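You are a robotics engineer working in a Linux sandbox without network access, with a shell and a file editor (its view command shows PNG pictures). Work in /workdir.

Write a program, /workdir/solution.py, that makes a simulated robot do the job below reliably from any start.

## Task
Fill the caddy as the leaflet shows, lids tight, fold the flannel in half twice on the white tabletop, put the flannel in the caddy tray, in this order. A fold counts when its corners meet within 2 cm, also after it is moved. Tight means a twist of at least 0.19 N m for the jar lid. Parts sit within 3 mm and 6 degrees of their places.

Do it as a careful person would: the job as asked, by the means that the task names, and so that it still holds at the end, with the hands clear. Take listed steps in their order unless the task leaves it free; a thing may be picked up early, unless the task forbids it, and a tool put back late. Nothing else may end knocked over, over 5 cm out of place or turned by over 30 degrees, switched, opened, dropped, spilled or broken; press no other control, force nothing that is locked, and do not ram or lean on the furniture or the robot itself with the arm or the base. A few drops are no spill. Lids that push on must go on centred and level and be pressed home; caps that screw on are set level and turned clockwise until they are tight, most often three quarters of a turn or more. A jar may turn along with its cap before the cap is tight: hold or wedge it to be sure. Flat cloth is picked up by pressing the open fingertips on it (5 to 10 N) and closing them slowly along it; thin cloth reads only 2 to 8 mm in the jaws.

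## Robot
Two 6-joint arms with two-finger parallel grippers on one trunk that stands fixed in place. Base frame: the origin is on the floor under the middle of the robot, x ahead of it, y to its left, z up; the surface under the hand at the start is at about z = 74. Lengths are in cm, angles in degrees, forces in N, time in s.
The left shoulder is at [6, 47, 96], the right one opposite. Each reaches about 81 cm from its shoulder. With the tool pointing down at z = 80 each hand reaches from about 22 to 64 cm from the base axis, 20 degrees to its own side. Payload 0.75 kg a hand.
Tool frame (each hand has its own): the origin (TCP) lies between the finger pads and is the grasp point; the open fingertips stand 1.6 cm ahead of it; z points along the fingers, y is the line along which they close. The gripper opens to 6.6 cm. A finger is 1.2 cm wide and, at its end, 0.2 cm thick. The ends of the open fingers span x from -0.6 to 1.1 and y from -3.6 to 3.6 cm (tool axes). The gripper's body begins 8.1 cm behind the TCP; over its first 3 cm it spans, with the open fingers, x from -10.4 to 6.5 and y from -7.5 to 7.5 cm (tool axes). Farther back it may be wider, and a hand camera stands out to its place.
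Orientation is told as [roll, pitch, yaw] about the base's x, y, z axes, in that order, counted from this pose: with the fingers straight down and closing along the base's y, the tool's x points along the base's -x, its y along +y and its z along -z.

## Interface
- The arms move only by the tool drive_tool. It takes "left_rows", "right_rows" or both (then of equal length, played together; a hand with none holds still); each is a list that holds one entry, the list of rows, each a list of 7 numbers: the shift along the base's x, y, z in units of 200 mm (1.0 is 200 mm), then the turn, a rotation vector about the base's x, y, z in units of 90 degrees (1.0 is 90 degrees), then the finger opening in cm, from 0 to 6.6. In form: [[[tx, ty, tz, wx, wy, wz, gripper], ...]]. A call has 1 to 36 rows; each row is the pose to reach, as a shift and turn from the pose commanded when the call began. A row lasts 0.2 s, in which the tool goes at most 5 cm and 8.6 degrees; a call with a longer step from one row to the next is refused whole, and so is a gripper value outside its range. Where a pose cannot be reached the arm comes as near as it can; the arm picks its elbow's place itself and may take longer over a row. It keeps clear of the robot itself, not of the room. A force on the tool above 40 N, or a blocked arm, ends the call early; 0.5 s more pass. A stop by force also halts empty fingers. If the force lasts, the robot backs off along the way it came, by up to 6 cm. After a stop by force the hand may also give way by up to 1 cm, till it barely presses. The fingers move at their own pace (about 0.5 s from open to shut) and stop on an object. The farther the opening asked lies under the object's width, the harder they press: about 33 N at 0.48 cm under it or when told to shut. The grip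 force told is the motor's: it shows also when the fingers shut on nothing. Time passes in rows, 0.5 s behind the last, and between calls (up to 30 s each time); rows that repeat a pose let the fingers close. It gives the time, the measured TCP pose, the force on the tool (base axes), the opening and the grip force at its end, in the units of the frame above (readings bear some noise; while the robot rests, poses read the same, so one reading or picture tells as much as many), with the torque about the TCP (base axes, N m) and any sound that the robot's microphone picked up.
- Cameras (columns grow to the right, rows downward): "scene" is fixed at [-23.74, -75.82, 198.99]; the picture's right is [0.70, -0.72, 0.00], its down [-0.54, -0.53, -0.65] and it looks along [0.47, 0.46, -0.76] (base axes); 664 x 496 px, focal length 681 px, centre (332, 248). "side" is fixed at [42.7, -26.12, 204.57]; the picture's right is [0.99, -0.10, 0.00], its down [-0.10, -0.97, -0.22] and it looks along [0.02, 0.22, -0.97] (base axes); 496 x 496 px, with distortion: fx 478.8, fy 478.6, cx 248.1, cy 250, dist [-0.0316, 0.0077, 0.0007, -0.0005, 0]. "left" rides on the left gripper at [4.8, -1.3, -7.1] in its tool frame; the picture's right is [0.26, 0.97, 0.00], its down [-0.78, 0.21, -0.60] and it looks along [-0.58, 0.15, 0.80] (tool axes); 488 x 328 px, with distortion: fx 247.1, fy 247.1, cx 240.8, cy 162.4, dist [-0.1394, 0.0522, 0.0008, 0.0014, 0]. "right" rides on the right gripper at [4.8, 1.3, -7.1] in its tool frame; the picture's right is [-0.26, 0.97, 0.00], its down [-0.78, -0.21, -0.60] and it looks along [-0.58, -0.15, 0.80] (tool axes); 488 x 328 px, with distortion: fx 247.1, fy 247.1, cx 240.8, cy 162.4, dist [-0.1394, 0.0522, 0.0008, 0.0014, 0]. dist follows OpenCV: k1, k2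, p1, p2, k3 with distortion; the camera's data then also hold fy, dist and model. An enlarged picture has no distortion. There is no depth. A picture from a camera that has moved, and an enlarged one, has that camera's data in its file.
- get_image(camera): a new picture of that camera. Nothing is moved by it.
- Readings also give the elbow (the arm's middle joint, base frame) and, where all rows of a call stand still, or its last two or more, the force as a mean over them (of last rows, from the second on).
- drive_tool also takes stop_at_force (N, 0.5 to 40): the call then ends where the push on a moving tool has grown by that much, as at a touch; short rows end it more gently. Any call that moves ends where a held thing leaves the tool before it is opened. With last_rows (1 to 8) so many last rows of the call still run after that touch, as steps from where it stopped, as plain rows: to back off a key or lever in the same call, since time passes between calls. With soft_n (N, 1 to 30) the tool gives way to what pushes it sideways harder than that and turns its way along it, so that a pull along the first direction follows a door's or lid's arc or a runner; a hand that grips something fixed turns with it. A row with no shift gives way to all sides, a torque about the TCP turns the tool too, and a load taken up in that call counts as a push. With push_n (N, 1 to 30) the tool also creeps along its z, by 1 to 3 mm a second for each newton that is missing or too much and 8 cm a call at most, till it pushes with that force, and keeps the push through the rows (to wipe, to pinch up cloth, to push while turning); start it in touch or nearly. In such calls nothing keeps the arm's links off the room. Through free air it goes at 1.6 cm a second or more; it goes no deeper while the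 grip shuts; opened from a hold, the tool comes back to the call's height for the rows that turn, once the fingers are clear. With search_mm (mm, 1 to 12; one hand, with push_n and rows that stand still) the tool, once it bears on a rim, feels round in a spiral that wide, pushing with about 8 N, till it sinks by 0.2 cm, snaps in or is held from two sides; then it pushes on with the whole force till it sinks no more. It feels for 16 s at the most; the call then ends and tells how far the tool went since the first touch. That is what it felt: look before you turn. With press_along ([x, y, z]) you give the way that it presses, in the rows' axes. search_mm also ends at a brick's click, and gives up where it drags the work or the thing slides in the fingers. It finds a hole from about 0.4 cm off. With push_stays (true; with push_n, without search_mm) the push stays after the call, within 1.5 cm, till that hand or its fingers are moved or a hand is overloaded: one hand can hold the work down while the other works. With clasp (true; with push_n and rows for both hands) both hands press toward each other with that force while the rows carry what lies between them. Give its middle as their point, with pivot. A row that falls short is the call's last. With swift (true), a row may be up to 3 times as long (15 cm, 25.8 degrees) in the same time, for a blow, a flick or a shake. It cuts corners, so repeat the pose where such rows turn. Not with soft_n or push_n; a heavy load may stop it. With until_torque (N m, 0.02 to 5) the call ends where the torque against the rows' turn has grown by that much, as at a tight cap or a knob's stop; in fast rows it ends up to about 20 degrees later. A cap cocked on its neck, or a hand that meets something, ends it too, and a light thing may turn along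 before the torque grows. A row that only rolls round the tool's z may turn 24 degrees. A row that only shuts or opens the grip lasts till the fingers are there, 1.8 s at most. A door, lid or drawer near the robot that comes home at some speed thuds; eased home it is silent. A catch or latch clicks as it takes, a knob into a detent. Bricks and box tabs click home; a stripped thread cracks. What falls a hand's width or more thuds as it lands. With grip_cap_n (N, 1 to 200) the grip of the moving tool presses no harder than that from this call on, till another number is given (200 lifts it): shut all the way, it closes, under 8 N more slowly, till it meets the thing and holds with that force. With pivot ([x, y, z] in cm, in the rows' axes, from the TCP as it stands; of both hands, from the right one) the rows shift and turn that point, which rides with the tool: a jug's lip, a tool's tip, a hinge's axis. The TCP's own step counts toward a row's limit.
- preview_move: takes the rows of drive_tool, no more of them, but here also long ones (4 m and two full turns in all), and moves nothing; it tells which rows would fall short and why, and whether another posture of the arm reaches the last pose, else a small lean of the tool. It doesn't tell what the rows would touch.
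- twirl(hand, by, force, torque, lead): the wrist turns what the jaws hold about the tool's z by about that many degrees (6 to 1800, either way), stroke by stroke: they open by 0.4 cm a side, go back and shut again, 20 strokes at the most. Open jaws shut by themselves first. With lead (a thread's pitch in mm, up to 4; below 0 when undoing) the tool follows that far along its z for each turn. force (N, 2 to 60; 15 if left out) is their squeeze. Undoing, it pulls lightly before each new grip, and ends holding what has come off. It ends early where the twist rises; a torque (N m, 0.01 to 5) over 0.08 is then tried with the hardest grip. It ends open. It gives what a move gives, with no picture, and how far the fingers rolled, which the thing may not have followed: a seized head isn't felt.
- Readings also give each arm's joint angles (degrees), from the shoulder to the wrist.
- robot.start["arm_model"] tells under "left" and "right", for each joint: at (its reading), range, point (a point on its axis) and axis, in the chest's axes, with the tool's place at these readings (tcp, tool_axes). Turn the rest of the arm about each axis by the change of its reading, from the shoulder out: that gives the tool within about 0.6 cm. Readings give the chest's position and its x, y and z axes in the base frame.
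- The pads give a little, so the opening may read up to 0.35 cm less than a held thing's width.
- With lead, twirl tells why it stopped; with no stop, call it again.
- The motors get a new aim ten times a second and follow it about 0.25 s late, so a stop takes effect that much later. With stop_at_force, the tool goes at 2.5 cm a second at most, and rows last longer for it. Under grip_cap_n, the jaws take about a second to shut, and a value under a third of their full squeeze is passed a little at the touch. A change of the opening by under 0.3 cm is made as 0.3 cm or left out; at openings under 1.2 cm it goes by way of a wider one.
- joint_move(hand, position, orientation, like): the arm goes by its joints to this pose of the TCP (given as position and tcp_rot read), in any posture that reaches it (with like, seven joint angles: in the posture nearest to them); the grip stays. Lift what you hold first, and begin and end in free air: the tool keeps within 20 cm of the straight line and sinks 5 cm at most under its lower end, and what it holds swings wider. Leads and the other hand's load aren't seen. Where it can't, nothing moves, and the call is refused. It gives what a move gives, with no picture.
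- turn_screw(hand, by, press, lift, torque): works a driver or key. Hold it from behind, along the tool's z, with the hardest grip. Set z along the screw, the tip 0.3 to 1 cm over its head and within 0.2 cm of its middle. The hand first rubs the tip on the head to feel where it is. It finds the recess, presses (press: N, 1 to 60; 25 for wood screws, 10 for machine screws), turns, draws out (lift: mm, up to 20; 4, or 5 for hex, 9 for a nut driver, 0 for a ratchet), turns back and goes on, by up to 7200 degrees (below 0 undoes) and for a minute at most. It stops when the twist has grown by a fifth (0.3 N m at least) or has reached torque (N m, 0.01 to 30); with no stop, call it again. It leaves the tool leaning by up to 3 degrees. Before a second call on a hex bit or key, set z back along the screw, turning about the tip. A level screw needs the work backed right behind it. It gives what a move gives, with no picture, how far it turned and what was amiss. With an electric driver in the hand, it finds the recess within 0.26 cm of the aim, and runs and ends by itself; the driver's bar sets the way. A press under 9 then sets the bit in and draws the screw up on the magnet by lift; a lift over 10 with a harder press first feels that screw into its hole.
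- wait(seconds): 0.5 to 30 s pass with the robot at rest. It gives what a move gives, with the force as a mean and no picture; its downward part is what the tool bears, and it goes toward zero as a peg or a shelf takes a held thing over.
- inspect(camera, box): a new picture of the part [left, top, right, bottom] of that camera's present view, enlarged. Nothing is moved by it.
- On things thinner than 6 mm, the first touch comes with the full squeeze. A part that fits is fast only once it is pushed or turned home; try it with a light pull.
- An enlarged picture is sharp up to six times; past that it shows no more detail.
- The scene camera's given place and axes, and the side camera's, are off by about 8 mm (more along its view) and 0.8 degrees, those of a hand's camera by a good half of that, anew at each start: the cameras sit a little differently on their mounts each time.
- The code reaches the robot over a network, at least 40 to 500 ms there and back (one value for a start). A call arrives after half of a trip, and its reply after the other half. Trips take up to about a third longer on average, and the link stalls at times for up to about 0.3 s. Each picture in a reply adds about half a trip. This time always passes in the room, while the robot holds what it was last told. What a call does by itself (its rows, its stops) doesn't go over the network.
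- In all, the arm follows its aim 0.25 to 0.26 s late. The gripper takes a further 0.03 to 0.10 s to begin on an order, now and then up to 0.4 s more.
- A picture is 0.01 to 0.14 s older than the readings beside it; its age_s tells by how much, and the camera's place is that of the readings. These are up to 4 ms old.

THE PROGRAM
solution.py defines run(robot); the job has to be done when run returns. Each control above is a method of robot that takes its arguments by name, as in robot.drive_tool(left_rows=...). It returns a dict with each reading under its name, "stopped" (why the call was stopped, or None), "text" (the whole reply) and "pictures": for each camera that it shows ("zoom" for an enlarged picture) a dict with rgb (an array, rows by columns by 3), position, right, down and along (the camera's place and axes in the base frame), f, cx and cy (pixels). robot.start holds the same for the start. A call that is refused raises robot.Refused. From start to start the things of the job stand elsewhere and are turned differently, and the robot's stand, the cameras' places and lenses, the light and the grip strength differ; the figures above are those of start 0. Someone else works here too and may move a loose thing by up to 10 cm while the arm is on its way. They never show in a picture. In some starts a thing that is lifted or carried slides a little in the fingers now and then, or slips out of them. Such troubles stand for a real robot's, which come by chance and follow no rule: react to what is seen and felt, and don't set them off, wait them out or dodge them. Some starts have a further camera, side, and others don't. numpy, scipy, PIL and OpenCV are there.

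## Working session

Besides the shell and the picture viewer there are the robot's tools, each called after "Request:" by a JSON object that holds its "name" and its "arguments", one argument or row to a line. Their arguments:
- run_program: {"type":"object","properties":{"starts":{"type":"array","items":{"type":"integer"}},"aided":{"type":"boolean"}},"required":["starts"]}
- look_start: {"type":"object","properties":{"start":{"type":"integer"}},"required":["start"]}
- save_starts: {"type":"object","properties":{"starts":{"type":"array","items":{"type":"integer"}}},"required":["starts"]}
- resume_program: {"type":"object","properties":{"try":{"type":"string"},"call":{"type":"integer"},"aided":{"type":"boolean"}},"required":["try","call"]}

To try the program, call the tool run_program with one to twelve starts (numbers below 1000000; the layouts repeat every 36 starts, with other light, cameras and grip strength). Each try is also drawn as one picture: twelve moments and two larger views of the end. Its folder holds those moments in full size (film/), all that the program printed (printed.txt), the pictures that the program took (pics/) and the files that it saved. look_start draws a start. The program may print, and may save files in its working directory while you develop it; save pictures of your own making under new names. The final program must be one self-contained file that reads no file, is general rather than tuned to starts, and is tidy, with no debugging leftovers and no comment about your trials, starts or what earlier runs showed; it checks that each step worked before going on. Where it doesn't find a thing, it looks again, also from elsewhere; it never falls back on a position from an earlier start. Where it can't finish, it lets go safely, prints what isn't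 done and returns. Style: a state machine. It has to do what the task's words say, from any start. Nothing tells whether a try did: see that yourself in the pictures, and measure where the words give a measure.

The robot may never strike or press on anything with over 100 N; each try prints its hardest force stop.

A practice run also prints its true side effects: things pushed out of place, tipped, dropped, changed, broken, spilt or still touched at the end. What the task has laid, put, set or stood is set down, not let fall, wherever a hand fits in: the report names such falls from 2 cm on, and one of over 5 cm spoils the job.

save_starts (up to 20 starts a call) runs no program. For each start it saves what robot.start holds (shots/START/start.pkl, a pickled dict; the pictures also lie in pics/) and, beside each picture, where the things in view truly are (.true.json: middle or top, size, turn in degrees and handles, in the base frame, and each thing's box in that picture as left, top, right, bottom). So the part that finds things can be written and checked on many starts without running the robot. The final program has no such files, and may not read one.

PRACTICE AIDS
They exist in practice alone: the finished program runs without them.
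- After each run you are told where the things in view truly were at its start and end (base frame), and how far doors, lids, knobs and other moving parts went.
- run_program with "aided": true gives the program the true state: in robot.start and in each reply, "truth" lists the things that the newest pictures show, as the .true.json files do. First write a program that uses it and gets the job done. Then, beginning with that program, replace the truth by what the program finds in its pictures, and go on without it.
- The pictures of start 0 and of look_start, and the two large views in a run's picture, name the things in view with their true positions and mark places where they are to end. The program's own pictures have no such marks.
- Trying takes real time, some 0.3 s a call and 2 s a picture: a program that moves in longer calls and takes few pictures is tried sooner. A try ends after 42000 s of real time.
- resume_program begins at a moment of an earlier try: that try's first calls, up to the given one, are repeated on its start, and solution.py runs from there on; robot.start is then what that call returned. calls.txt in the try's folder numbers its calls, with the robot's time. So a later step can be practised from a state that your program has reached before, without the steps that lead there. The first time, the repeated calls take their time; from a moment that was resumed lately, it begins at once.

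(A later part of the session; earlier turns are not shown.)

```bash
cd /workdir && cat dev/cl2.py dev/cl3.py dev/cl4.py dev/cl5.py dev/cl6.py dev/cl8.py dev/exp30.py
```

```text
def rotate_strip(rig,m0,h0,m1,h1,half=9,off=0):
    L,Rr=rig.left,rig.right
    def poses(u,up=0):
        m=at_height(m0+(m1-m0)*u,74.1+up); h=h0+(h1-h0)*u; ax=toward(h); r={}
        for k,s in ((L,1),(Rr,-1)):
            p=m+(off+s*(half+.35*u))*ax
            r[k]=tip_pose(hand_rotation(h-(math.pi/2 if s>0 else 0),math.radians(18)),p)
        return r
    both(rig,{k:[poses(0,10)[k],poses(0,1.5)[k]] for k in rig.arms},grip=1.5)
    press_on(rig,{k:k.line(poses(0)[k],.8) for k in rig.arms},4)
    press_on(rig,{k:[k.joints_for(poses(u)[k]) for u in np.linspace(0,1,20)] for k in rig.arms},4)
    both(rig,{k:[poses(1,3)[k],shifted(poses(1,8)[k],(k is L)*np.array([-3,6,0]))] for k in rig.arms},2)
def two_folds(robot,rig,eyes,sr=2.0,w=4.2,F=7,off1=0,off2=0,pics=False):
    L,Rr=rig.left,rig.right
    C=drag(robot,rig,eyes,27); lean=math.radians(14); along=unit(at_height(C[3]+C[0]-C[2]-C[1],0))
    both(rig,{k:shifted(k.pose,6*UP) for k in rig.arms})
    hang_fold(rig,{L:(C[3]+C[0])/2-3.3*along+off1*X,Rr:(C[2]+C[1])/2+3.3*along+off1*X},{L:hand_rotation(heading(-along),lean),Rr:hand_rotation(heading(along),lean)},4.2,7,np.array([32,3,0]),-X,RS2={L:hand_rotation(-math.pi/2,lean),Rr:hand_rotation(math.pi/2,lean)})
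    both(rig,{k:shifted(k.pose,6*UP) for k in rig.arms})
    C=truec(robot,eyes); dbg('GAP1',(C[3]-C[0])[:2],(C[2]-C[1])[:2]); along=unit(at_height(C[3]+C[0]-C[2]-C[1],0))
    rotate_strip(rig,C.mean(0)-7*np.cross(along,UP),heading(along),np.array([40,5,74]),0); away(rig)
    C=truec(robot,eyes); dbg('GAP1r',(C[3]-C[0])[:2],(C[2]-C[1])[:2]); save('s0',eyes.look('scene',np.array([40,3,74]),18))
    fw=unit(at_height(C[3]+C[0]-C[2]-C[1],0)); lf=np.cross(UP,fw); lean=math.radians(22)
    def look(t):
        D=truec(robot,eyes); dbg('MID',t,(D-C)@fw if t=='a' else D[:,2]-74)
        if pics: save('s'+t,eyes.look('scene',np.array([40,3,80]),16))
    m=C.mean(0)+off2*fw
    hang_fold(rig,{L:m+11.5*lf,Rr:m+sr*lf},{L:hand_rotation(heading(lf),lean,heading(-lf)),Rr:hand_rotation(heading(-lf),lean,heading(lf))},w,F,np.array([43,3,0]),X,74.25,.9,look=look)
    away(rig); C=truec(robot,eyes); save('s1',eyes.look('scene',np.array([37,4,74]),12)); dbg('FOLD2',report(C,Y,X),'SPREAD',spread(C))
def carry3(robot,rig,eyes,kind,pos=0,w=4.4,tilt=6,F=7,gap=.7):
    A=rig.right; C=truec(robot,eyes); O=carry(eyes.M,robot.truth['flannel']['corners']); m=at_height(O.mean(0),74); u=unit(at_height(O[length(O-C.mean(0)).argmin()]-m,0))
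    o1,o2=rot_z(math.pi/4)@u,rot_z(-math.pi/4)@u
    d,s={'spine':(-o2,o1),'o1':(o1,o2),'o2':(o2,o1),'s1':(-o1,o2)}[kind]
    e=m+pos*s; e=e+d*(max(O@d)-e@d)
    log=edge_grab(rig,eyes,A,e,d,w,w-gap,F,tilt,name='c'); a=tip(A); p0=A.pose; R=p0[:3,:3]; off=at_height(a-m,0); v=unit(off); H=length(off)+10
    P=lay_path(a,v,length(off),H,0)[::-1]; P[:,2]=np.maximum(P[:,2],a[2]); rig.follow({A:[A.joints_for(tip_at(R,p)) for p in P]})
    D=truec(robot,eyes); hang=D-tip(A); save('c2',eyes.look('scene',tip(A)-7*UP,13))
    T=robot.truth['caddy']; cad=eyes.M@table_pose(*T['centre'][:2],T['yaw']); tray=carry(cad,[0,4.6,.95])
    rot=rot_z(min((wrap(heading(t)-heading(d)) for t in (cad[:3,0],-cad[:3,0],cad[:3,1])),key=abs)); off=rot@off; end=tray+off+1.0*UP; v=unit(off)
    R=rot@R; P=lay_path(end,v,length(off)+7.5,H-1,0)
    rig.move(A,shifted(A.pose,3*UP),frame(R,at_height(P[0],A.place[2]+3)),pace=2.5); rig.move(A,tip_at(R,P[0]),pace=1.5); rig.follow({A:[A.joints_for(tip_at(R,p)) for p in P]}); save('c3',eyes.look('scene',tray,14))
    rig.set_grip(A,3.5,4); rig.move(A,shifted(A.pose,5*UP+v),pace=1.5); rig.move(A,shifted(A.pose,10*UP),frame(hand_rotation(1.2),(30,10,100)))
    G=truec(robot,eyes); save('c4',eyes.look('scene',tray,14)); T=robot.truth['caddy']; cad=eyes.M@table_pose(*T['centre'][:2],T['yaw'])
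    dbg('CARRY',kind,pos,*log,'hangspread',spread(D),'corners',(carry(inverse(cad),G)-[0,4.6,.95]).round(1).tolist(),'SPREAD',spread(G))
def fold_a(robot,rig,eyes,xend=42,yend=6.5,off=-.15):
    L,Rr=rig.left,rig.right
    C=drag(robot,rig,eyes,27); lean=math.radians(14); along=unit(at_height(C[3]+C[0]-C[2]-C[1],0))
    both(rig,{k:shifted(k.pose,6*UP) for k in rig.arms})
    hang_fold(rig,{L:(C[3]+C[0])/2-3.3*along+off*X,Rr:(C[2]+C[1])/2+3.3*along+off*X},{L:hand_rotation(heading(-along),lean),Rr:hand_rotation(heading(along),lean)},4.2,7,np.array([xend,yend,0]),X,RS2={L:hand_rotation(-math.pi/2,lean),Rr:hand_rotation(math.pi/2,lean)})
    away(rig); C=truec(robot,eyes); dbg('GAP1',(C[3]-C[0])[:2],(C[2]-C[1])[:2]); return C
def page(robot,rig,eyes,C,side=7.4,w=4.8,tilt=4,rel='air',k=0.0,h=2.2,F=7,fwd=20):
    L=rig.left; out=unit(at_height(C[0]+C[3]-C[1]-C[2],0)); fw=np.cross(out,UP)
    c=C[[0,3]]; e=c.mean(0)+side*fw; e=e+out*(max(c@out)-e@out)
    log=edge_grab(rig,eyes,L,e,out,w,w-.7,F,tilt); a=tip(L); hem=w-.7
    def target(D): return at_height(D[[1,2]].mean(0)+side*fw+(hem+k)*out,74+h)
    b=target(C); span=length((b-a)[:2]); P=arc(a,b+2.0*UP+1.5*out,.42*span,20)
    R=hand_rotation(heading(fw),math.radians(fwd),heading(-out))
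    tips(rig,{L:R},{L:P[:10]}); E=truec(robot,eyes); top=E[[0,3]]-tip(L); save('p0',eyes.look('scene',tip(L)-5*UP,13))
    tips(rig,{L:R},{L:P[10:]}); E=truec(robot,eyes); b=target(E)
    rig.move(L,tip_pose(R,b),pace=1.2); E=truec(robot,eyes); save('p1',eyes.look('scene',b+2*out,12))
    rig.set_grip(L,4.0 if rel=='wipe' else 5.5,4)
    if rel=='wipe': rig.move(L,tip_pose(R,b-(hem+3)*out+.1*UP),pace=1.2)
    rig.move(L,shifted(L.pose,5*UP-1*out),pace=1.5); away(rig)
    G=truec(robot,eyes); save('s1',eyes.look('scene',b+3*out,12))
    dbg('FOLD2',*log,'top',top.round(1).tolist(),'held',report(E,out,fw),'end',report(G,out,fw),'SPREAD',spread(G))
    return G
def study(robot,rig,eyes,arm,idx,kind,w,tilt,F,name,s=2.0,gap=.7):
    C=truec(robot,eyes); oth=[k for k in range(4) if k not in idx]; ax=unit(at_height(C[idx].mean(0)-C[oth].mean(0),0)); fw=np.cross(ax,UP); fw=fw*np.sign(fw[0])
    out={'short':ax,'diag':unit(ax-fw),'long':-fw}[kind]; e=C[idx].mean(0)+{'short':s*fw,'diag':0*fw,'long':-s*ax}[kind]; e=at_height(e+out*(max(C[idx]@out)-e@out),74.05)
    yaw=wrap(heading(out)-math.pi/2); yaw=yaw if abs(wrap(yaw-arm.bearing(e)))<math.pi/2 else wrap(yaw+math.pi)
    R=hand_rotation(yaw,math.radians(tilt),heading(-out)); d=w-gap
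    def P(x,h=0): return finger_pose(R,e+(x-d)*out+h*UP,out,x)
    rig.move(arm,P(w,7),P(w,2.4),grip=w); rig.move(arm,P(w,1),pace=1); press_on(rig,{arm:arm.line(P(w),1.0)},F); log=[]
    def note(k):
        if arm.side=='left' and k: save(name+str(k),eyes.look('scene',e-2*out+UP,5))
        D=truec(robot,eyes)[idx]-e; log.append('%.1f:'%arm.width+'/'.join('%.1f,%.1f'%(p@out+d,p[2]) for p in D))
    st=np.array([1,.7,.45,.2,0])*w
    for k,(a,b) in enumerate(zip(st,st[1:])):
        ws=np.linspace(a,b,4)[1:]; cs=[pressed(arm,c,F) for c in arm.commands([arm.joints_for(P(x)) for x in ws])]
        if rig.play({arm:cs},{arm:ws}): log.append('stop'); rig.play({arm:cs[-1:]*3},{arm:b})
        note(k+1)
    rig.move(arm,P(0,4),pace=1.5); note(5); rig.move(arm,shifted(P(0,.6),.3*out),pace=1.5); rig.set_grip(arm,6.0,4); rig.move(arm,shifted(arm.pose,8*UP),pace=1.5); note(6)
    dbg('STUDY',kind,w,tilt,F,*log)
def taut(end,d,run,top,h,n=20,flat=1.5):
    u=np.linspace(0,1,n)[:,None]; P=end-(flat+(run-flat)*(1-u))*d+UP*(h+(top-h)*(1-u))
    return np.vstack([P,end+h*UP-flat*d/2,end+h*UP])
def hang2(rig,e,RS,w,F,end,d,z=74.15,h=.7,RS2=None,look=None,run=22,seq=None):
    L,Rr=rig.left,rig.right; half=length(e[L]-e[Rr])/2
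    both(rig,{k:[tip_pose(RS[k],e[k]+10*UP)] for k in e})
    if seq is None: a=pinch3(rig,{k:(RS[k],e[k]) for k in e},w,F,z)
    else:
        a=pinch3(rig,{L:(RS[L],e[L])},w,F,z); rig.move(L,tip_pose(RS[L],a[L]+seq*UP),pace=1)
        if look: look('l')
        a.update(pinch3(rig,{Rr:(RS[Rr],e[Rr])},w,F,z))
    if look: look('a')
    both(rig,{k:tip_pose(RS[k],a[k]+16*UP) for k in e},1.5); RS=RS2 or RS
    if look: look('b')
    P={k:taut(at_height(end+s*half*Y,z),d,run,14,h) for k,s in ((L,1),(Rr,-1))}
    both(rig,{k:tip_pose(RS[k],P[k][0]+2*UP) for k in e},1.5); tips(rig,RS,P)
    rig.play({k:[k.q+k.lag]*4 for k in a},{k:[1,2,3,4] for k in a})
    both(rig,{k:shifted(k.pose,4*UP+d) for k in a},1.5)
def precurl(robot,rig,eyes,arm,c,out,w=4.2,inset=.9):
    lean=math.radians(22); g=c-(inset+w/2)*out; yaw=wrap(heading(out)-math.pi/2); yaw=yaw if abs(wrap(yaw-arm.bearing(g)))<math.pi/2 else wrap(yaw+math.pi)
    R=hand_rotation(yaw,lean); rig.move(arm,tip_pose(R,g+9*UP)); pinch3(rig,{arm:(R,g)},w,6,74.25)
    rig.move(arm,shifted(arm.pose,.8*UP),pace=1); rig.set_grip(arm,4,4); rig.move(arm,shifted(arm.pose,8*UP))
def folds2(robot,rig,eyes,sl=13.4,sr=2.5,w=4.2,F=7,seq=.5,curl=True):
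    L,Rr=rig.left,rig.right
    C=drag(robot,rig,eyes,27); lean=math.radians(14); along=unit(at_height(C[3]+C[0]-C[2]-C[1],0))
    both(rig,{k:shifted(k.pose,6*UP) for k in rig.arms})
    hang2(rig,{L:(C[3]+C[0])/2-3.3*along,Rr:(C[2]+C[1])/2+3.3*along},{L:hand_rotation(heading(-along),lean),Rr:hand_rotation(heading(along),lean)},4.2,7,np.array([31,1,0]),-X,RS2={L:hand_rotation(-math.pi/2,lean),Rr:hand_rotation(math.pi/2,lean)},run=20)
    both(rig,{k:shifted(k.pose,6*UP) for k in rig.arms})
    C=truec(robot,eyes); dbg('GAP1',(C[3]-C[0])[:2],(C[2]-C[1])[:2]); along=unit(at_height(C[3]+C[0]-C[2]-C[1],0))
    rotate_strip(rig,C.mean(0)-7*np.cross(along,UP),heading(along),np.array([39,2.5,74]),0); away(rig)
    C=truec(robot,eyes); fw=unit(at_height(C[3]+C[0]-C[2]-C[1],0)); lf=np.cross(UP,fw); lean=math.radians(17); m=C.mean(0)
    if curl:
        precurl(robot,rig,eyes,Rr,C[3],unit(fw-lf)); D=truec(robot,eyes); dbg('CURL',(D-C)[[0,3]].round(1).tolist()); away(rig)
    save('s0',eyes.look('scene',np.array([40,3,74]),18))
    def look(t):
        D=truec(robot,eyes); dbg('MID',t,((D-C)@fw if t!='b' else D[:,2]-74).round(1))
    hang2(rig,{L:m+sl*lf,Rr:m+sr*lf},{L:hand_rotation(heading(lf),lean,heading(-lf)),Rr:hand_rotation(heading(-lf),lean,heading(lf))},w,F,np.array([45,3,0]),X,74.25,.9,look=look,run=21,seq=seq)
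    away(rig); C=truec(robot,eyes); save('s1',eyes.look('scene',np.array([38,3,74]),12)); dbg('FOLD2',report(C,Y,X),'SPREAD',spread(C))
def carry4(robot,rig,eyes,tilt=15,deep=3.0,w=5.0,back=10):
    A=rig.right; C=truec(robot,eyes); O=carry(eyes.M,robot.truth['flannel']['corners']); m=at_height(O.mean(0),74); u=unit(at_height(O[length(O-C.mean(0)).argmin()]-m,0))
    e=C.mean(0); e=at_height(e+u*(max(C@u)-e@u),74.0); yaw=wrap(heading(u)-math.pi/2); yaw=yaw if abs(wrap(yaw-A.bearing(e)+.3))<math.pi/2 else wrap(yaw+math.pi)
    R=hand_rotation(yaw,math.radians(tilt),heading(-u)); s0=w-deep
    def P(x,h=0): return finger_pose(R,e+(x-deep)*u+(h+.06)*UP,u,x)
    rig.move(A,P(w,7),P(w,2),grip=w); rig.move(A,P(w,.5),pace=1); rig.settle(A,P(w),1.6)
    ws=np.linspace(w,0,13)[1:]; cs=A.commands([A.joints_for(P(x)) for x in ws])
    if rig.play({A:cs+cs[-1:]*2},{A:ws}): dbg('STOP'); rig.play({A:cs[-1:]*4},{A:0})
    a=tip(A); D=truec(robot,eyes); held=[(round(float((p-a)@u),1),round(float(p[2]-a[2]),1)) for p in D]; wd=A.width; save('c1',eyes.look('right',carry(A.pose,[0,0,1]),5))
    off=at_height(a-m,0); Rv=hand_rotation(yaw,.2,heading(-u)); rig.move(A,tip_at(Rv,a+9*UP-5*u),tip_at(Rv,a+21*UP-7*u),pace=1.5); D=truec(robot,eyes); save('c2',eyes.look('scene',tip(A)-7*UP,13))
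    T=robot.truth['caddy']; cad=eyes.M@table_pose(*T['centre'][:2],T['yaw']); tray=carry(cad,[0,4.6,.95])
    rot=rot_z(min((wrap(heading(t)-heading(u)) for t in (cad[:3,1]+cad[:3,0],cad[:3,1]-cad[:3,0])),key=abs)); off=rot@off; v=unit(off); end=tray+off
    R2=hand_rotation(yaw+heading(rot[:,0]),math.radians(back),heading(-v)); P=taut(end,v,19,19,1.2)
    rig.move(A,shifted(A.pose,3*UP),tip_at(rot@Rv,at_height(P[0],tip(A)[2]+3)),pace=2.5); rig.move(A,tip_at(R2,P[0]),pace=1.5); rig.follow({A:[A.joints_for(tip_at(R2,p)) for p in P]}); save('c3',eyes.look('scene',tray,14))
    rig.set_grip(A,2.5,4); rig.move(A,shifted(A.pose,-6*R2[:,2]),pace=1.5); rig.move(A,shifted(A.pose,10*UP),frame(hand_rotation(1.2),(30,5,100)))
    G=truec(robot,eyes); save('c4',eyes.look('scene',tray,14)); T=robot.truth['caddy']; cad=eyes.M@table_pose(*T['centre'][:2],T['yaw'])
    dbg('CARRY',wd,held,'hangspread',spread(D),'corners',(carry(inverse(cad),G)-[0,4.6,.95]).round(1).tolist(),'SPREAD',spread(G))
CELL=1.485
def expect(C,O=None): pass
def tips_of(arm,pose=None):
    return carry(arm.pose if pose is None else pose,[[0,s*(arm.width/2+.1),1.6] for s in (-1,1)])
def level(rig,arm,R,g,F=4):
    h=[]; rig.move(arm,tip_pose(R,g+5*UP),grip=6.6)
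    for k,s in enumerate((-1,1)):
        P=shifted(tip_pose(R@rot_x(s*math.radians(4)),g),.24*UP)
        rig.move(arm,shifted(P,1.0*UP),pace=1.2); press_on(rig,{arm:arm.line(P,.4,least=4)},F); h.append(tips_of(arm)[k,2]); rig.move(arm,shifted(arm.pose,1.2*UP),pace=1.2)
    return R@rot_x((h[0]-h[1])/6.8),np.mean(h),math.degrees((h[0]-h[1])/6.8)
def ridge(rig,arm,R,g,w,F,step=.35,fade=None):
    rig.move(arm,tip_pose(R,g+3.5*UP),grip=w); rig.move(arm,tip_pose(R,g+.6*UP),pace=1.2); rig.settle(arm,tip_pose(R,g+.5*UP),1.6,.07,2)
    cs=arm.commands(arm.line(tip_pose(R,g),.4,least=3)); rig.play({arm:[pressed(arm,c,F) for c in cs]}); c=cs[-1]; off=tip(arm)-g
    ws=np.linspace(w,0,int(w/step)+1)[1:]; Fs=[F if fade is None else np.interp(x,[w-3.1,w-2.3],[fade,F]) for x in ws]
    if rig.play({arm:[pressed(arm,c,f) for f in Fs+Fs[-1:]*2]},{arm:ws}): rig.play({arm:[pressed(arm,c,Fs[-1])]*5},{arm:0})
    return off
def stretch(rig,C,by=.8):
    L,Rr=rig.left,rig.right; along=unit(at_height(C[3]+C[0]-C[2]-C[1],0))
def fold_one(robot,rig,eyes,xend=41,yend=0,w=4.0):
    L,Rr=rig.left,rig.right
    C=drag(robot,rig,eyes,27); lean=math.radians(14); along=unit(at_height(C[3]+C[0]-C[2]-C[1],0))
    both(rig,{k:shifted(k.pose,6*UP) for k in rig.arms})
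    e={L:(C[3]+C[0])/2-3.3*along,Rr:(C[2]+C[1])/2+3.3*along}; RS={L:hand_rotation(heading(-along),lean),Rr:hand_rotation(heading(along),lean)}
    both(rig,{k:[tip_pose(RS[k],e[k]+10*UP)] for k in e}); a=pinch3(rig,{k:(RS[k],e[k]) for k in e},w,7)
    RS={L:hand_rotation(-math.pi/2,lean),Rr:hand_rotation(math.pi/2,lean)}; half=11.55+.1
    both(rig,{k:tip_pose(RS[k],a[k]+16*UP) for k in e},1.5)
    P={k:taut(np.array([xend,yend+s*half,74.15]),X,18,14,.7) for k,s in ((L,1),(Rr,-1))}
    both(rig,{k:tip_pose(RS[k],P[k][0]+2*UP) for k in e},1.5); tips(rig,RS,P)
    rig.play({k:[k.q+k.lag]*4 for k in a},{k:[1,2,3,4] for k in a})
    both(rig,{k:shifted(k.pose,4*UP+X) for k in a},1.5); away(rig)
    expect([[xend-13.5,yend+s*14.8,74] for s in (1,-1,-1,1)]); C=truec(robot,eyes); dbg('GAP1',(C[3]-C[0]).round(1)[:2],(C[2]-C[1]).round(1)[:2],'len',length(C[0]-C[1]),length(C[3]-C[2])); return C
def jaw_pose(R0,inner,o,w,tilt):
    """inner fingertip's low corner at inner; the outer finger lies toward o, lower by tilt"""
    R=turn(np.cross(UP,o)*tilt)@R0; s=np.sign(R[:,1]@o)
    c=min(([x,-s*(w/2+.1),1.6] for x in (-.6,.6)),key=lambda c:(R@c)[2]); mid=R@np.array([0,c[1],1.6])
< truncated lines 173-283 >
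...p(heading(t)-heading(o))))
    Lh=float(np.clip(Lh,7,13)); lay(rig,A,tray+v*(Lh-7.4)+.2*UP,v,Lh+1,out=4,ss=(1,-1)); rig.move(A,shifted(A.pose,4*UP),frame(hand_rotation(.5),(32,-2,96)))
    G=truec(robot,eyes); save('c4',eyes.look('scene',tray,13)); T=robot.truth['caddy']; cad=eyes.M@table_pose(*T['centre'][:2],T['yaw'])
    dbg('CARRY',*log,'hang',Lh,spread(D),'corners',(carry(inverse(cad),G)-[0,4.6,.95]).round(1).tolist(),'SPREAD',spread(G))
def rel(C,v):
    D=C-C[1]; return ' '.join('%.1f/%.1f'%(-D[k]@v,D[k]@np.cross(v,UP)) for k in (2,0,3))+' s%.2f'%spread(C)
def fold_strip(robot,rig,eyes,xend=30,yend=1,w=4.0,off=0):
    L,Rr=rig.left,rig.right
    C=drag(robot,rig,eyes,27); lean=rad(14); both(rig,{k:shifted(k.pose,6*UP) for k in rig.arms}); along=unit(at_height(C[3]+C[0]-C[2]-C[1],0))
    e={L:(C[3]+C[0])/2-3.3*along+off*X,Rr:(C[2]+C[1])/2+3.3*along+off*X}; RS={L:hand_rotation(heading(-along),lean),Rr:hand_rotation(heading(along),lean)}
    both(rig,{k:[tip_pose(RS[k],e[k]+10*UP)] for k in e}); a=pinch3(rig,{k:(RS[k],e[k]) for k in e},w,7)
    RS={L:hand_rotation(-math.pi/2,lean),Rr:hand_rotation(math.pi/2,lean)}; half=11.65
    both(rig,{k:tip_pose(RS[k],a[k]+16*UP) for k in e},1.5)
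    P={k:taut(np.array([xend,yend+s*half,74.15]),-X,18,14,.7) for k,s in ((L,1),(Rr,-1))}
    both(rig,{k:tip_pose(RS[k],P[k][0]+2*UP) for k in e},1.5); tips(rig,RS,P)
    rig.play({k:[k.q+k.lag]*4 for k in a},{k:[1,2,3,4] for k in a})
    both(rig,{k:shifted(k.pose,7*UP-X) for k in a},1.5)
    expect([[xend+13.5,yend+s*14.8,74] for s in (1,-1,-1,1)]); C=truec(robot,eyes); dbg('GAP1',np.array([C[3]-C[0],C[2]-C[1]]).round(1).tolist()); return C
def ruck(robot,rig,eyes,C,p=1.0,span=6.0,F=4,w=6.6):
    L,Rr=rig.left,rig.right; u=unit(at_height(C[3]+C[0]-C[2]-C[1],0)); m=C.mean(0)-7.3*np.cross(u,UP); S={L:1,Rr:-1}
    RS={k:hand_rotation(heading(s*u),rad(24),heading(-s*u)) for k,s in S.items()}
    def P(k,x,z=0): return tip_pose(RS[k],at_height(m+S[k]*x*u,74.22+z))
    both(rig,{k:[P(k,span+9,9),P(k,span,1.5)] for k in S},grip=w)
    press_on(rig,{k:k.line(P(k,span),.6,least=4) for k in S},F)
    press_on(rig,{k:[k.joints_for(P(k,x)) for x in np.linspace(span,span-p-.15,8)] for k in S},F); D=truec(robot,eyes)
    both(rig,{k:[P(k,span-p,1.5),P(k,span+5,8)] for k in S},2); rig.move(L,frame(hand_rotation(0),(32,38,100))); E=truec(robot,eyes)
    dbg('RUCK',((D-C)@u).round(1),((E-C)@u).round(1)); save('t0',eyes.look('scene',m,15)); return E
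def lay2(robot,eyes,rig,A,end,v,Lh,lam=8,h=.8,drag=2,slope=41,fw=1.5,log=None,side=0):
    R=min((hand_rotation(heading(s*v)-math.pi/2,rad(lam),heading(-v)) for s in (1,-1)),key=lambda R:abs(A.joints_for(tip_at(R,end))[5]-A.q[5]))
    R=R@rot_y(rad(side))
    run=(Lh+1-h)/math.tan(rad(slope)); P=[end+h*UP-drag*v-(1-u)*(run*v-(Lh+1-h)*UP) for u in np.linspace(0,1,14)]+[end+h*UP-drag*v*u for u in (.75,.5,.25,0)]
    z=max(tip(A)[2],P[0][2]+2.5); rig.move(A,tip_at(R,at_height(P[0],z)),pace=2.5); rig.move(A,tip_at(R,P[0]),pace=1.5); rig.play({A:A.commands([A.joints_for(tip_at(R,p)) for p in P])})
    log.append('laid '+rel(truec(robot,eyes),v))
    ws=[1,2,3,4,5,6,6]; rig.play({A:A.commands([A.joints_for(tip_at(R,P[-1]+v*w*.4+w*.08*UP)) for w in ws])},{A:ws}); log.append('open '+rel(truec(robot,eyes),v))
    rig.move(A,shifted(A.pose,7*UP+fw*v),pace=2)
def fold_two(robot,rig,eyes,C,p=1.0,w=4.5,F=3,**kw):
    A=rig.right; u=unit(at_height(C[3]+C[0]-C[2]-C[1],0)); out=np.cross(u,UP); m=C.mean(0)-7.3*out; E=ruck(robot,rig,eyes,C,p,max(6,4.4+p)); m=m+((E.mean(0)-m)@u)*u
    R=hand_rotation(heading(out),rad(4)); rig.move(A,tip_pose(R,m+9*UP)); pinch3(rig,{A:(R,m)},w,F,74.25,12); D=truec(robot,eyes); log=['R%.2f'%A.width,((D-E)@u).round(1)]
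    rig.play({A:A.commands(A.line(tip_pose(R,at_height(m,89)-2*Y),1.5))}); D=truec(robot,eyes); log.append((D-tip(A))[:,2].round(1)); Lh=float(np.clip(tip(A)[2]-D[:,2].mean(),7,13.5)); save('t3',eyes.look('scene',tip(A)-4*UP,11))
    v=toward(rad(160)); end=np.array([31,-1,74.2]); lay2(robot,eyes,rig,A,end,v,Lh,log=log,**kw); away(rig)
    lf=np.cross(v,UP); c=end-Lh*v-7*lf; expect([c]*4,[c,c+14.8*v,c+14.8*(lf+v),c+14.8*lf]); G=truec(robot,eyes); save('t4',eyes.look('scene',end-4*v,12))
    dbg('FOLD2',*log,'END',rel(G,v)); return v,end
def carry_spine(robot,rig,eyes,v,end,lam=35,w=3.2,under=.3,**kw):
    A=rig.right; C=truec(robot,eyes); O=carry(eyes.M,robot.truth['flannel']['corners']); e=end+v*(np.sort(O@v)[-2:].mean()-end@v)
    R=min((hand_rotation(heading(s*v)-math.pi/2,rad(lam),heading(-v)) for s in (1,-1)),key=lambda R:abs(A.joints_for(tip_at(R,end))[5])); up=R[:,1]*np.sign(-R[:,1]@v)
    def P(x,d,z=0): return tip_at(R,at_height(e+d*v,74.05+z)+up*(x/2+.1))
    rig.move(A,P(w,1.2,8),P(w,1.2,1.2),grip=w); press_on(rig,{A:A.line(P(w,1.2),.5,least=4)},3); z0=low_tip(A,v)-74.05+.12; rig.move(A,P(w,1.2,z0+.5),pace=.6); rig.settle(A,P(w,1.0,z0),1.6,.04,3)
    rig.play({A:A.commands([A.joints_for(P(w,d,z0)) for d in np.linspace(1.0,-under,5)])})
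    ws=np.linspace(w,0,10)[1:]; cs=A.commands([A.joints_for(P(x,-under,z0)) for x in ws])
    if rig.play({A:cs+cs[-1:]*2},{A:ws}): rig.play({A:cs[-1:]*5},{A:0})
    log=['R%.2f'%A.width,'grip '+rel(truec(robot,eyes),v)]; save('c1',eyes.look('right')); a=tip(A); R1=hand_rotation(heading(-R[:,0]))
    rig.play({A:A.commands(A.route([tip_at(R,a+1.5*UP),tip_at(R1,a+16*UP-4*v)],1.5))}); D=truec(robot,eyes); log.append((D-tip(A))[:,2].round(1)); Lh=float(np.clip(tip(A)[2]-D[:,2].mean(),7,14)); save('c2',eyes.look('scene',tip(A)-5*UP,11))
    T=robot.truth['caddy']; cad=eyes.M@table_pose(*T['centre'][:2],T['yaw']); tray=carry(cad,[0,4.6,.95])
    v=min((cad[:3,0],-cad[:3,0],cad[:3,1]),key=lambda t:abs(wrap(heading(t)-heading(v))))
    lay2(robot,eyes,rig,A,tray+v*(Lh-8.4)+.2*UP,v,Lh,log=log,drag=1.5,fw=0); rig.move(A,shifted(A.pose,4*UP),frame(hand_rotation(.5),(32,-2,96)))
    G=truec(robot,eyes); save('c4',eyes.look('scene',tray,13)); dbg('CARRY',*log,'END',rel(G,v))
def hold_crease(robot,eyes,rig,R,g,lf,log):
    L=rig.left; rig.move(L,tip_pose(R,g+10*UP))
    for k in range(3):
        pinch3(rig,{L:(R,g)},4.0+.6*(k>0),5,74.2); log.append('L%.2f'%L.width)
        if L.width>.33: break
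        rig.play({L:L.commands(L.route([tip_pose(R,at_height(g,78.7)),tip_pose(R,at_height(g,76))],1.2))}); rig.set_grip(L,4.6,4)
def fold_tent(robot,rig,eyes,C,sl=12.0,sr=6.8,H=7,lam=10,hl=0,v=172,**kw):
    L,A=rig.left,rig.right; fw=unit(at_height(C[3]+C[0]-C[2]-C[1],0)); lf=np.cross(UP,fw); m=C.mean(0); log=[]
    RL=hand_rotation(heading(lf),rad(18),heading(-lf)); a=at_height(m+sl*lf,74.25); hold_crease(robot,eyes,rig,RL,a,lf,log)
    rig.play({L:L.commands(L.line(tip_pose(RL,a+H*UP-.8*lf),1.2))}); D=truec(robot,eyes); log.append(((D-C)@fw).round(1)); save('t0',eyes.look('scene',m+6*lf+3*UP,15))
    log+=bite(rig,eyes,at_height(m+sr*lf,74.45),lf)
    D=truec(robot,eyes); log.append((D-tip(A))[[2,1,0,3],2].round(1)); Lh=float(np.clip(tip(A)[2]-D[:,2].mean(),6,10)); save('t3',eyes.look('scene',tip(A)-1*UP,11))
    v=toward(rad(v)); end=np.array([35,-2.5,74.2]); lay2(robot,eyes,rig,A,end,v,Lh,lam=lam,drag=2.5,slope=41,fw=2.5,log=[]); away(rig)
    lf=np.cross(v,UP); c=end-8*v-7*lf; expect([c]*4,[c,c+14.8*v,c+14.8*(lf+v),c+14.8*lf]); G=truec(robot,eyes); save('t4',eyes.look('scene',end,12))
    dbg('FOLD2',*log,'END',rel(G,v)); return v,end
def bulge_pinch(rig,A,R,e,v,w=3.2,under=.8):
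    up=R[:,1]*np.sign(-R[:,1]@v)
    def P(x,d,z=0): return tip_pose(R,at_height(e+d*v,74.05+z)+up*(x/2+.1))
    rig.move(A,P(w,1.3,9),P(w,1.3,1.2),grip=w); press_on(rig,{A:A.line(P(w,1.3,-.2),.5,least=4)},3); z0=low_tip(A,v)-74.05+.12; rig.move(A,P(w,1.3,z0+.5),pace=.6); rig.settle(A,P(w,1.0,z0),1.6,.04,3)
    rig.play({A:A.commands([A.joints_for(P(w,d,z0)) for d in np.linspace(1.0,.2,3)])})
    cs=A.commands([A.joints_for(P(w*(1-u),.2-(under+.2)*u,z0+.25*u)) for u in np.linspace(0,1,10)[1:]])
    if rig.play({A:cs+cs[-1:]*2},{A:np.linspace(w,0,10)[1:]}): rig.play({A:cs[-1:]*5},{A:0})
    return ['L%.2f'%A.width]
def carry_deep(robot,rig,eyes,v,end,side=2.5,H=7.5,back=3.5,lam=10,hl=20,**kw):
    L,A=rig.left,rig.right; C=truec(robot,eyes); O=carry(eyes.M,robot.truth['flannel']['corners']); lf=np.cross(v,UP); m=at_height(O.mean(0),74); m=m+lf*((O@lf).max()-7.4-m@lf); e=m+v*(np.sort(O@v)[-2:].mean()-m@v)
    R0=hand_rotation(heading(-lf),rad(16)); R=turn(np.cross(-v,UP)*rad(9))@R0
    log=bulge_pinch(rig,L,R,e+(7.4-side)*lf,v,**kw)
    if L.width<.1: rig.move(L,shifted(L.pose,3*UP),pace=1.5); log+=hem(robot,eyes,rig,L,R0,e+(7.4-side)*lf,v,3.4,2.6,5,.1,9,False,.46)[2:]
    log.append('grip '+rel(truec(robot,eyes),v)); a=tip(L)
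    rig.play({L:L.commands([L.joints_for(tip_at(R0,a+H*math.sin(u*math.pi/2)*UP-back*(1-math.cos(u*math.pi/2))*v)) for u in np.linspace(0,1,10)[1:]])}); save('c0',eyes.look('scene',m+3*UP,12)); log.append('up '+rel(truec(robot,eyes),v))
    g=at_height(tip(L)+(e-tip(L))@lf*lf-.3*lf,75.0); RR=hand_rotation(heading(-lf),rad(33),heading(lf)); b=-RR[:,2]
    rig.move(A,tip_pose(RR,g+16*b-4*lf),tip_pose(RR,g+9*b+.7*v),grip=6.6); rig.move(A,tip_pose(RR,g+.7*v),pace=1.2); save('c1',eyes.look('right'))
    cs=A.commands([A.joints_for(tip_pose(RR,g+x*v)) for x in np.linspace(.7,0,12)])
    if rig.play({A:cs+cs[-1:]*2},{A:np.linspace(6.6,0,12)}): rig.set_grip(A,0,5)
    log+=['R%.2f'%A.width,'bit '+rel(truec(robot,eyes),v)]
    rig.set_grip(L,3.5,3); rig.move(L,shifted(L.pose,5*UP+3*lf),pace=2); rig.move(L,frame(hand_rotation(0),(32,38,100)))
    R=hand_rotation(heading(-lf),rad(hl),heading(lf)); rig.play({A:A.commands(A.line(tip_pose(R,g+13*UP-3*lf-3*v),1.5))})
    D=truec(robot,eyes); log.append((D-tip(A))[[2,1,0,3],2].round(1)); Lh=float(np.clip(tip(A)[2]-D[:,2].mean(),6,11)); save('c2',eyes.look('scene',tip(A)-1*UP,11))
    T=robot.truth['caddy']; cad=eyes.M@table_pose(*T['centre'][:2],T['yaw']); tray=carry(cad,[0,4.6,.95])
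    v=min((cad[:3,0],-cad[:3,0],cad[:3,1],-cad[:3,1]),key=lambda t:abs(wrap(heading(t)-rad(235))))
    lay2(robot,eyes,rig,A,tray+v*(Lh-7.9)+.2*UP,v,Lh,lam=lam,log=[],drag=1.5,fw=1,side=hl); rig.move(A,shifted(A.pose,4*UP),frame(hand_rotation(.5),(32,-2,96)))
    G=truec(robot,eyes); save('c4',eyes.look('scene',tray,13)); dbg('CARRY',*log,'END',rel(G,v))
def push_x(robot,rig,eyes,m,fw,p=1.6,stop=4.2,F=9,w=2.5):
    L,Rr=rig.left,rig.right; lf=np.cross(UP,fw); S={L:1,Rr:-1}; span=stop+p+w/2
    RS={k:hand_rotation(heading(s*lf),rad(30),heading(-s*lf)) for k,s in S.items()}
    def P(k,x,z=0,y=.8): return tip_pose(RS[k],at_height(m+S[k]*(x*fw+y*lf),74.22+z))
    both(rig,{k:[P(k,span,9,7),P(k,span,1.5)] for k in S},grip=w)
    press_on(rig,{k:k.line(P(k,span),.6,least=4) for k in S},F)
    press_on(rig,{k:[k.joints_for(P(k,x)) for x in np.linspace(span,span-p-.15,8)] for k in S},F)
    both(rig,{k:[P(k,span-p,1.5),P(k,span-p,7,10)] for k in S},2)
def saddle(robot,rig,eyes,C,p=1.6,d=1.7,lean=45,off=1.0,w=4.5,xend=32,rise=1.5):
    L,Rr=rig.left,rig.right; S={L:1,Rr:-1}; fw=unit(at_height(C[3]+C[0]-C[2]-C[1],0)); lf=np.cross(UP,fw); m=at_height(C.mean(0),74); O=carry(eyes.M,robot.truth['flannel']['corners'])
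    half=7.45; m=m+half*lf+off*fw; push_x(robot,rig,eyes,m,fw,p); E=truec(robot,eyes); log=['push',((E-C)@fw).round(1)]; m=m+((E-C).mean(0)@fw)*fw
    RS={k:hand_rotation(heading(fw),rad(lean),heading(-s*lf)) for k,s in S.items()}
    def P(k,c,x,R=None):
        R=RS[k] if R is None else R; up=R[:,1]*np.sign(R[2,1]); return tip_at(R,c+up*(x/2+.1))
    def at(k,dd,z): return at_height(m+S[k]*(half-dd)*lf,74+z)
    both(rig,{k:[P(k,at(k,-5,8),w),P(k,at(k,-1.5,1.6),w)] for k in S},grip=w)
    for k in S: rig.settle(k,P(k,at(k,-.6,.9),w),1.6,.1,2)
    save('t0',eyes.look('scene',m+2*UP,12)); save('r0',eyes.look('right')); save('l0',eyes.look('left'))
    both(rig,{k:P(k,at(k,d,.5),w) for k in S},.8); save('r1',eyes.look('right')); save('l1',eyes.look('left'))
    us=np.linspace(0,1,10)[1:]; cs={k:k.commands([k.joints_for(P(k,at(k,d,.5+rise*u),w*(1-u))) for u in us]) for k in S}
    if rig.play({k:c+c[-1:]*2 for k,c in cs.items()},{k:w*(1-us) for k in S}): rig.play({k:c[-1:]*5 for k,c in cs.items()},{k:0 for k in S})
    log.append('W%.2f/%.2f'%(L.width,Rr.width)); save('t1',eyes.look('scene',m+2*UP,12))
    rig.play({k:k.commands(k.line(P(k,at(k,d-.4,16),0),1.5)) for k in S}); D=truec(robot,eyes); log.append((D-tip(Rr))[[2,1,0,3],2].round(1)); save('t3',eyes.look('scene',m+9*UP,14))
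    R2={k:hand_rotation(0,rad(lean),heading(-s*Y)) for k,s in S.items()}; end={k:np.array([xend,m[1]+s*(half-d+.4),74.15]) for k,s in S.items()}
    T={k:taut(end[k],-X,18,14,.6) for k in S}
    both(rig,{k:P(k,T[k][0]+2*UP,0,R2[k]) for k in S},1.5); rig.play({k:k.commands([k.joints_for(P(k,c,0,R2[k])) for c in T[k]]) for k in S}); log.append('laid '+rel(truec(robot,eyes),-X))
    ws=[.6,1.2,1.8,2.4,2.4,2.4,2.4,2.4,2.4,2.4]; outs=[0,0,0,0,.3,.9,1.6,2.3,3,3.5]
    rig.play({k:k.commands([k.joints_for(P(k,T[k][-1]+o*(s*Y+.3*UP),x,R2[k])) for x,o in zip(ws,outs)]) for k,s in S.items()},{k:ws for k in S})
    away(rig); v=-X; c=np.array([xend+14,m[1]-7.4,74]); expect([c]*4,[c,c+14.8*v,c+14.8*(Y+v),c+14.8*Y]); G=truec(robot,eyes); save('t4',eyes.look('scene',np.array([xend+7,m[1],74]),12))
    dbg('FOLD2',*log,'END',rel(G,v)); return v,np.array([xend,m[1],74])
def tent2(robot,rig,eyes,C,p=1.0,w=5.5,F=6,sl=12.0,sr=6.8,H=6,lam=10,v=172,off=.6,zr=.45):
    L,A=rig.left,rig.right; fw=unit(at_height(C[3]+C[0]-C[2]-C[1],0)); lf=np.cross(UP,fw); m=C.mean(0)+off*fw; log=[]; E=C
    if p:
        push_x(robot,rig,eyes,at_height(m+7.45*lf,74),fw,p,4.0); E=truec(robot,eyes); log=['push',((E-C)@fw).round(1)]; m=m+((E-C).mean(0)@fw)*fw
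        rig.move(A,frame(hand_rotation(0),(30,-35,100)))
    RL=hand_rotation(heading(lf),rad(18),heading(-lf)); a=at_height(m+sl*lf,74.25); rig.move(L,tip_pose(RL,a+8*UP)); pinch3(rig,{L:(RL,a)},w,F,74.2,11); log+=['L%.2f'%L.width,((truec(robot,eyes)-C)@fw).round(1)]; save('t1',eyes.look('scene',m+7*lf,13))
    rig.play({L:L.commands(L.line(tip_pose(RL,a+H*UP-.8*lf),1.2))}); D=truec(robot,eyes); log.append(((D-C)@fw).round(1)); save('t0',eyes.look('scene',m+6*lf+3*UP,13))
    log+=bite(rig,eyes,at_height(m+sr*lf,74+zr),lf,wr=6.4,name='r0')
    D=truec(robot,eyes); log.append((D-tip(A))[[2,1,0,3],2].round(1)); Lh=float(np.clip(tip(A)[2]-D[:,2].mean(),5,10)); save('t3',eyes.look('scene',tip(A)-1*UP,11))
    v=toward(rad(v)); end=np.array([36,-3.5,74.2]); lay2(robot,eyes,rig,A,end,v,Lh,lam=lam,drag=2.5,slope=41,fw=2.5,log=log); away(rig)
    lf=np.cross(v,UP); c=end-8*v-7*lf; expect([c]*4,[c,c+14.8*v,c+14.8*(lf+v),c+14.8*lf]); G=truec(robot,eyes); save('t4',eyes.look('scene',end,12))
    dbg('FOLD2',*log,'END',rel(G,v)); return v,end
VS=[dict(),dict(p=1.6,w=6.6,H=5),dict(p=0,w=6.6,F=5)]
def main(robot):
    robot=Logged(robot); n=counter(); rig=Rig(robot); eyes=Eyes(rig); cached_calibration(robot,rig,eyes); k1=VS[n%len(VS)]; dbg('VAR',n)
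    C=fold_near(robot,rig,eyes); v,end=tent2(robot,rig,eyes,C,**k1); carry_deep(robot,rig,eyes,v,end)
```

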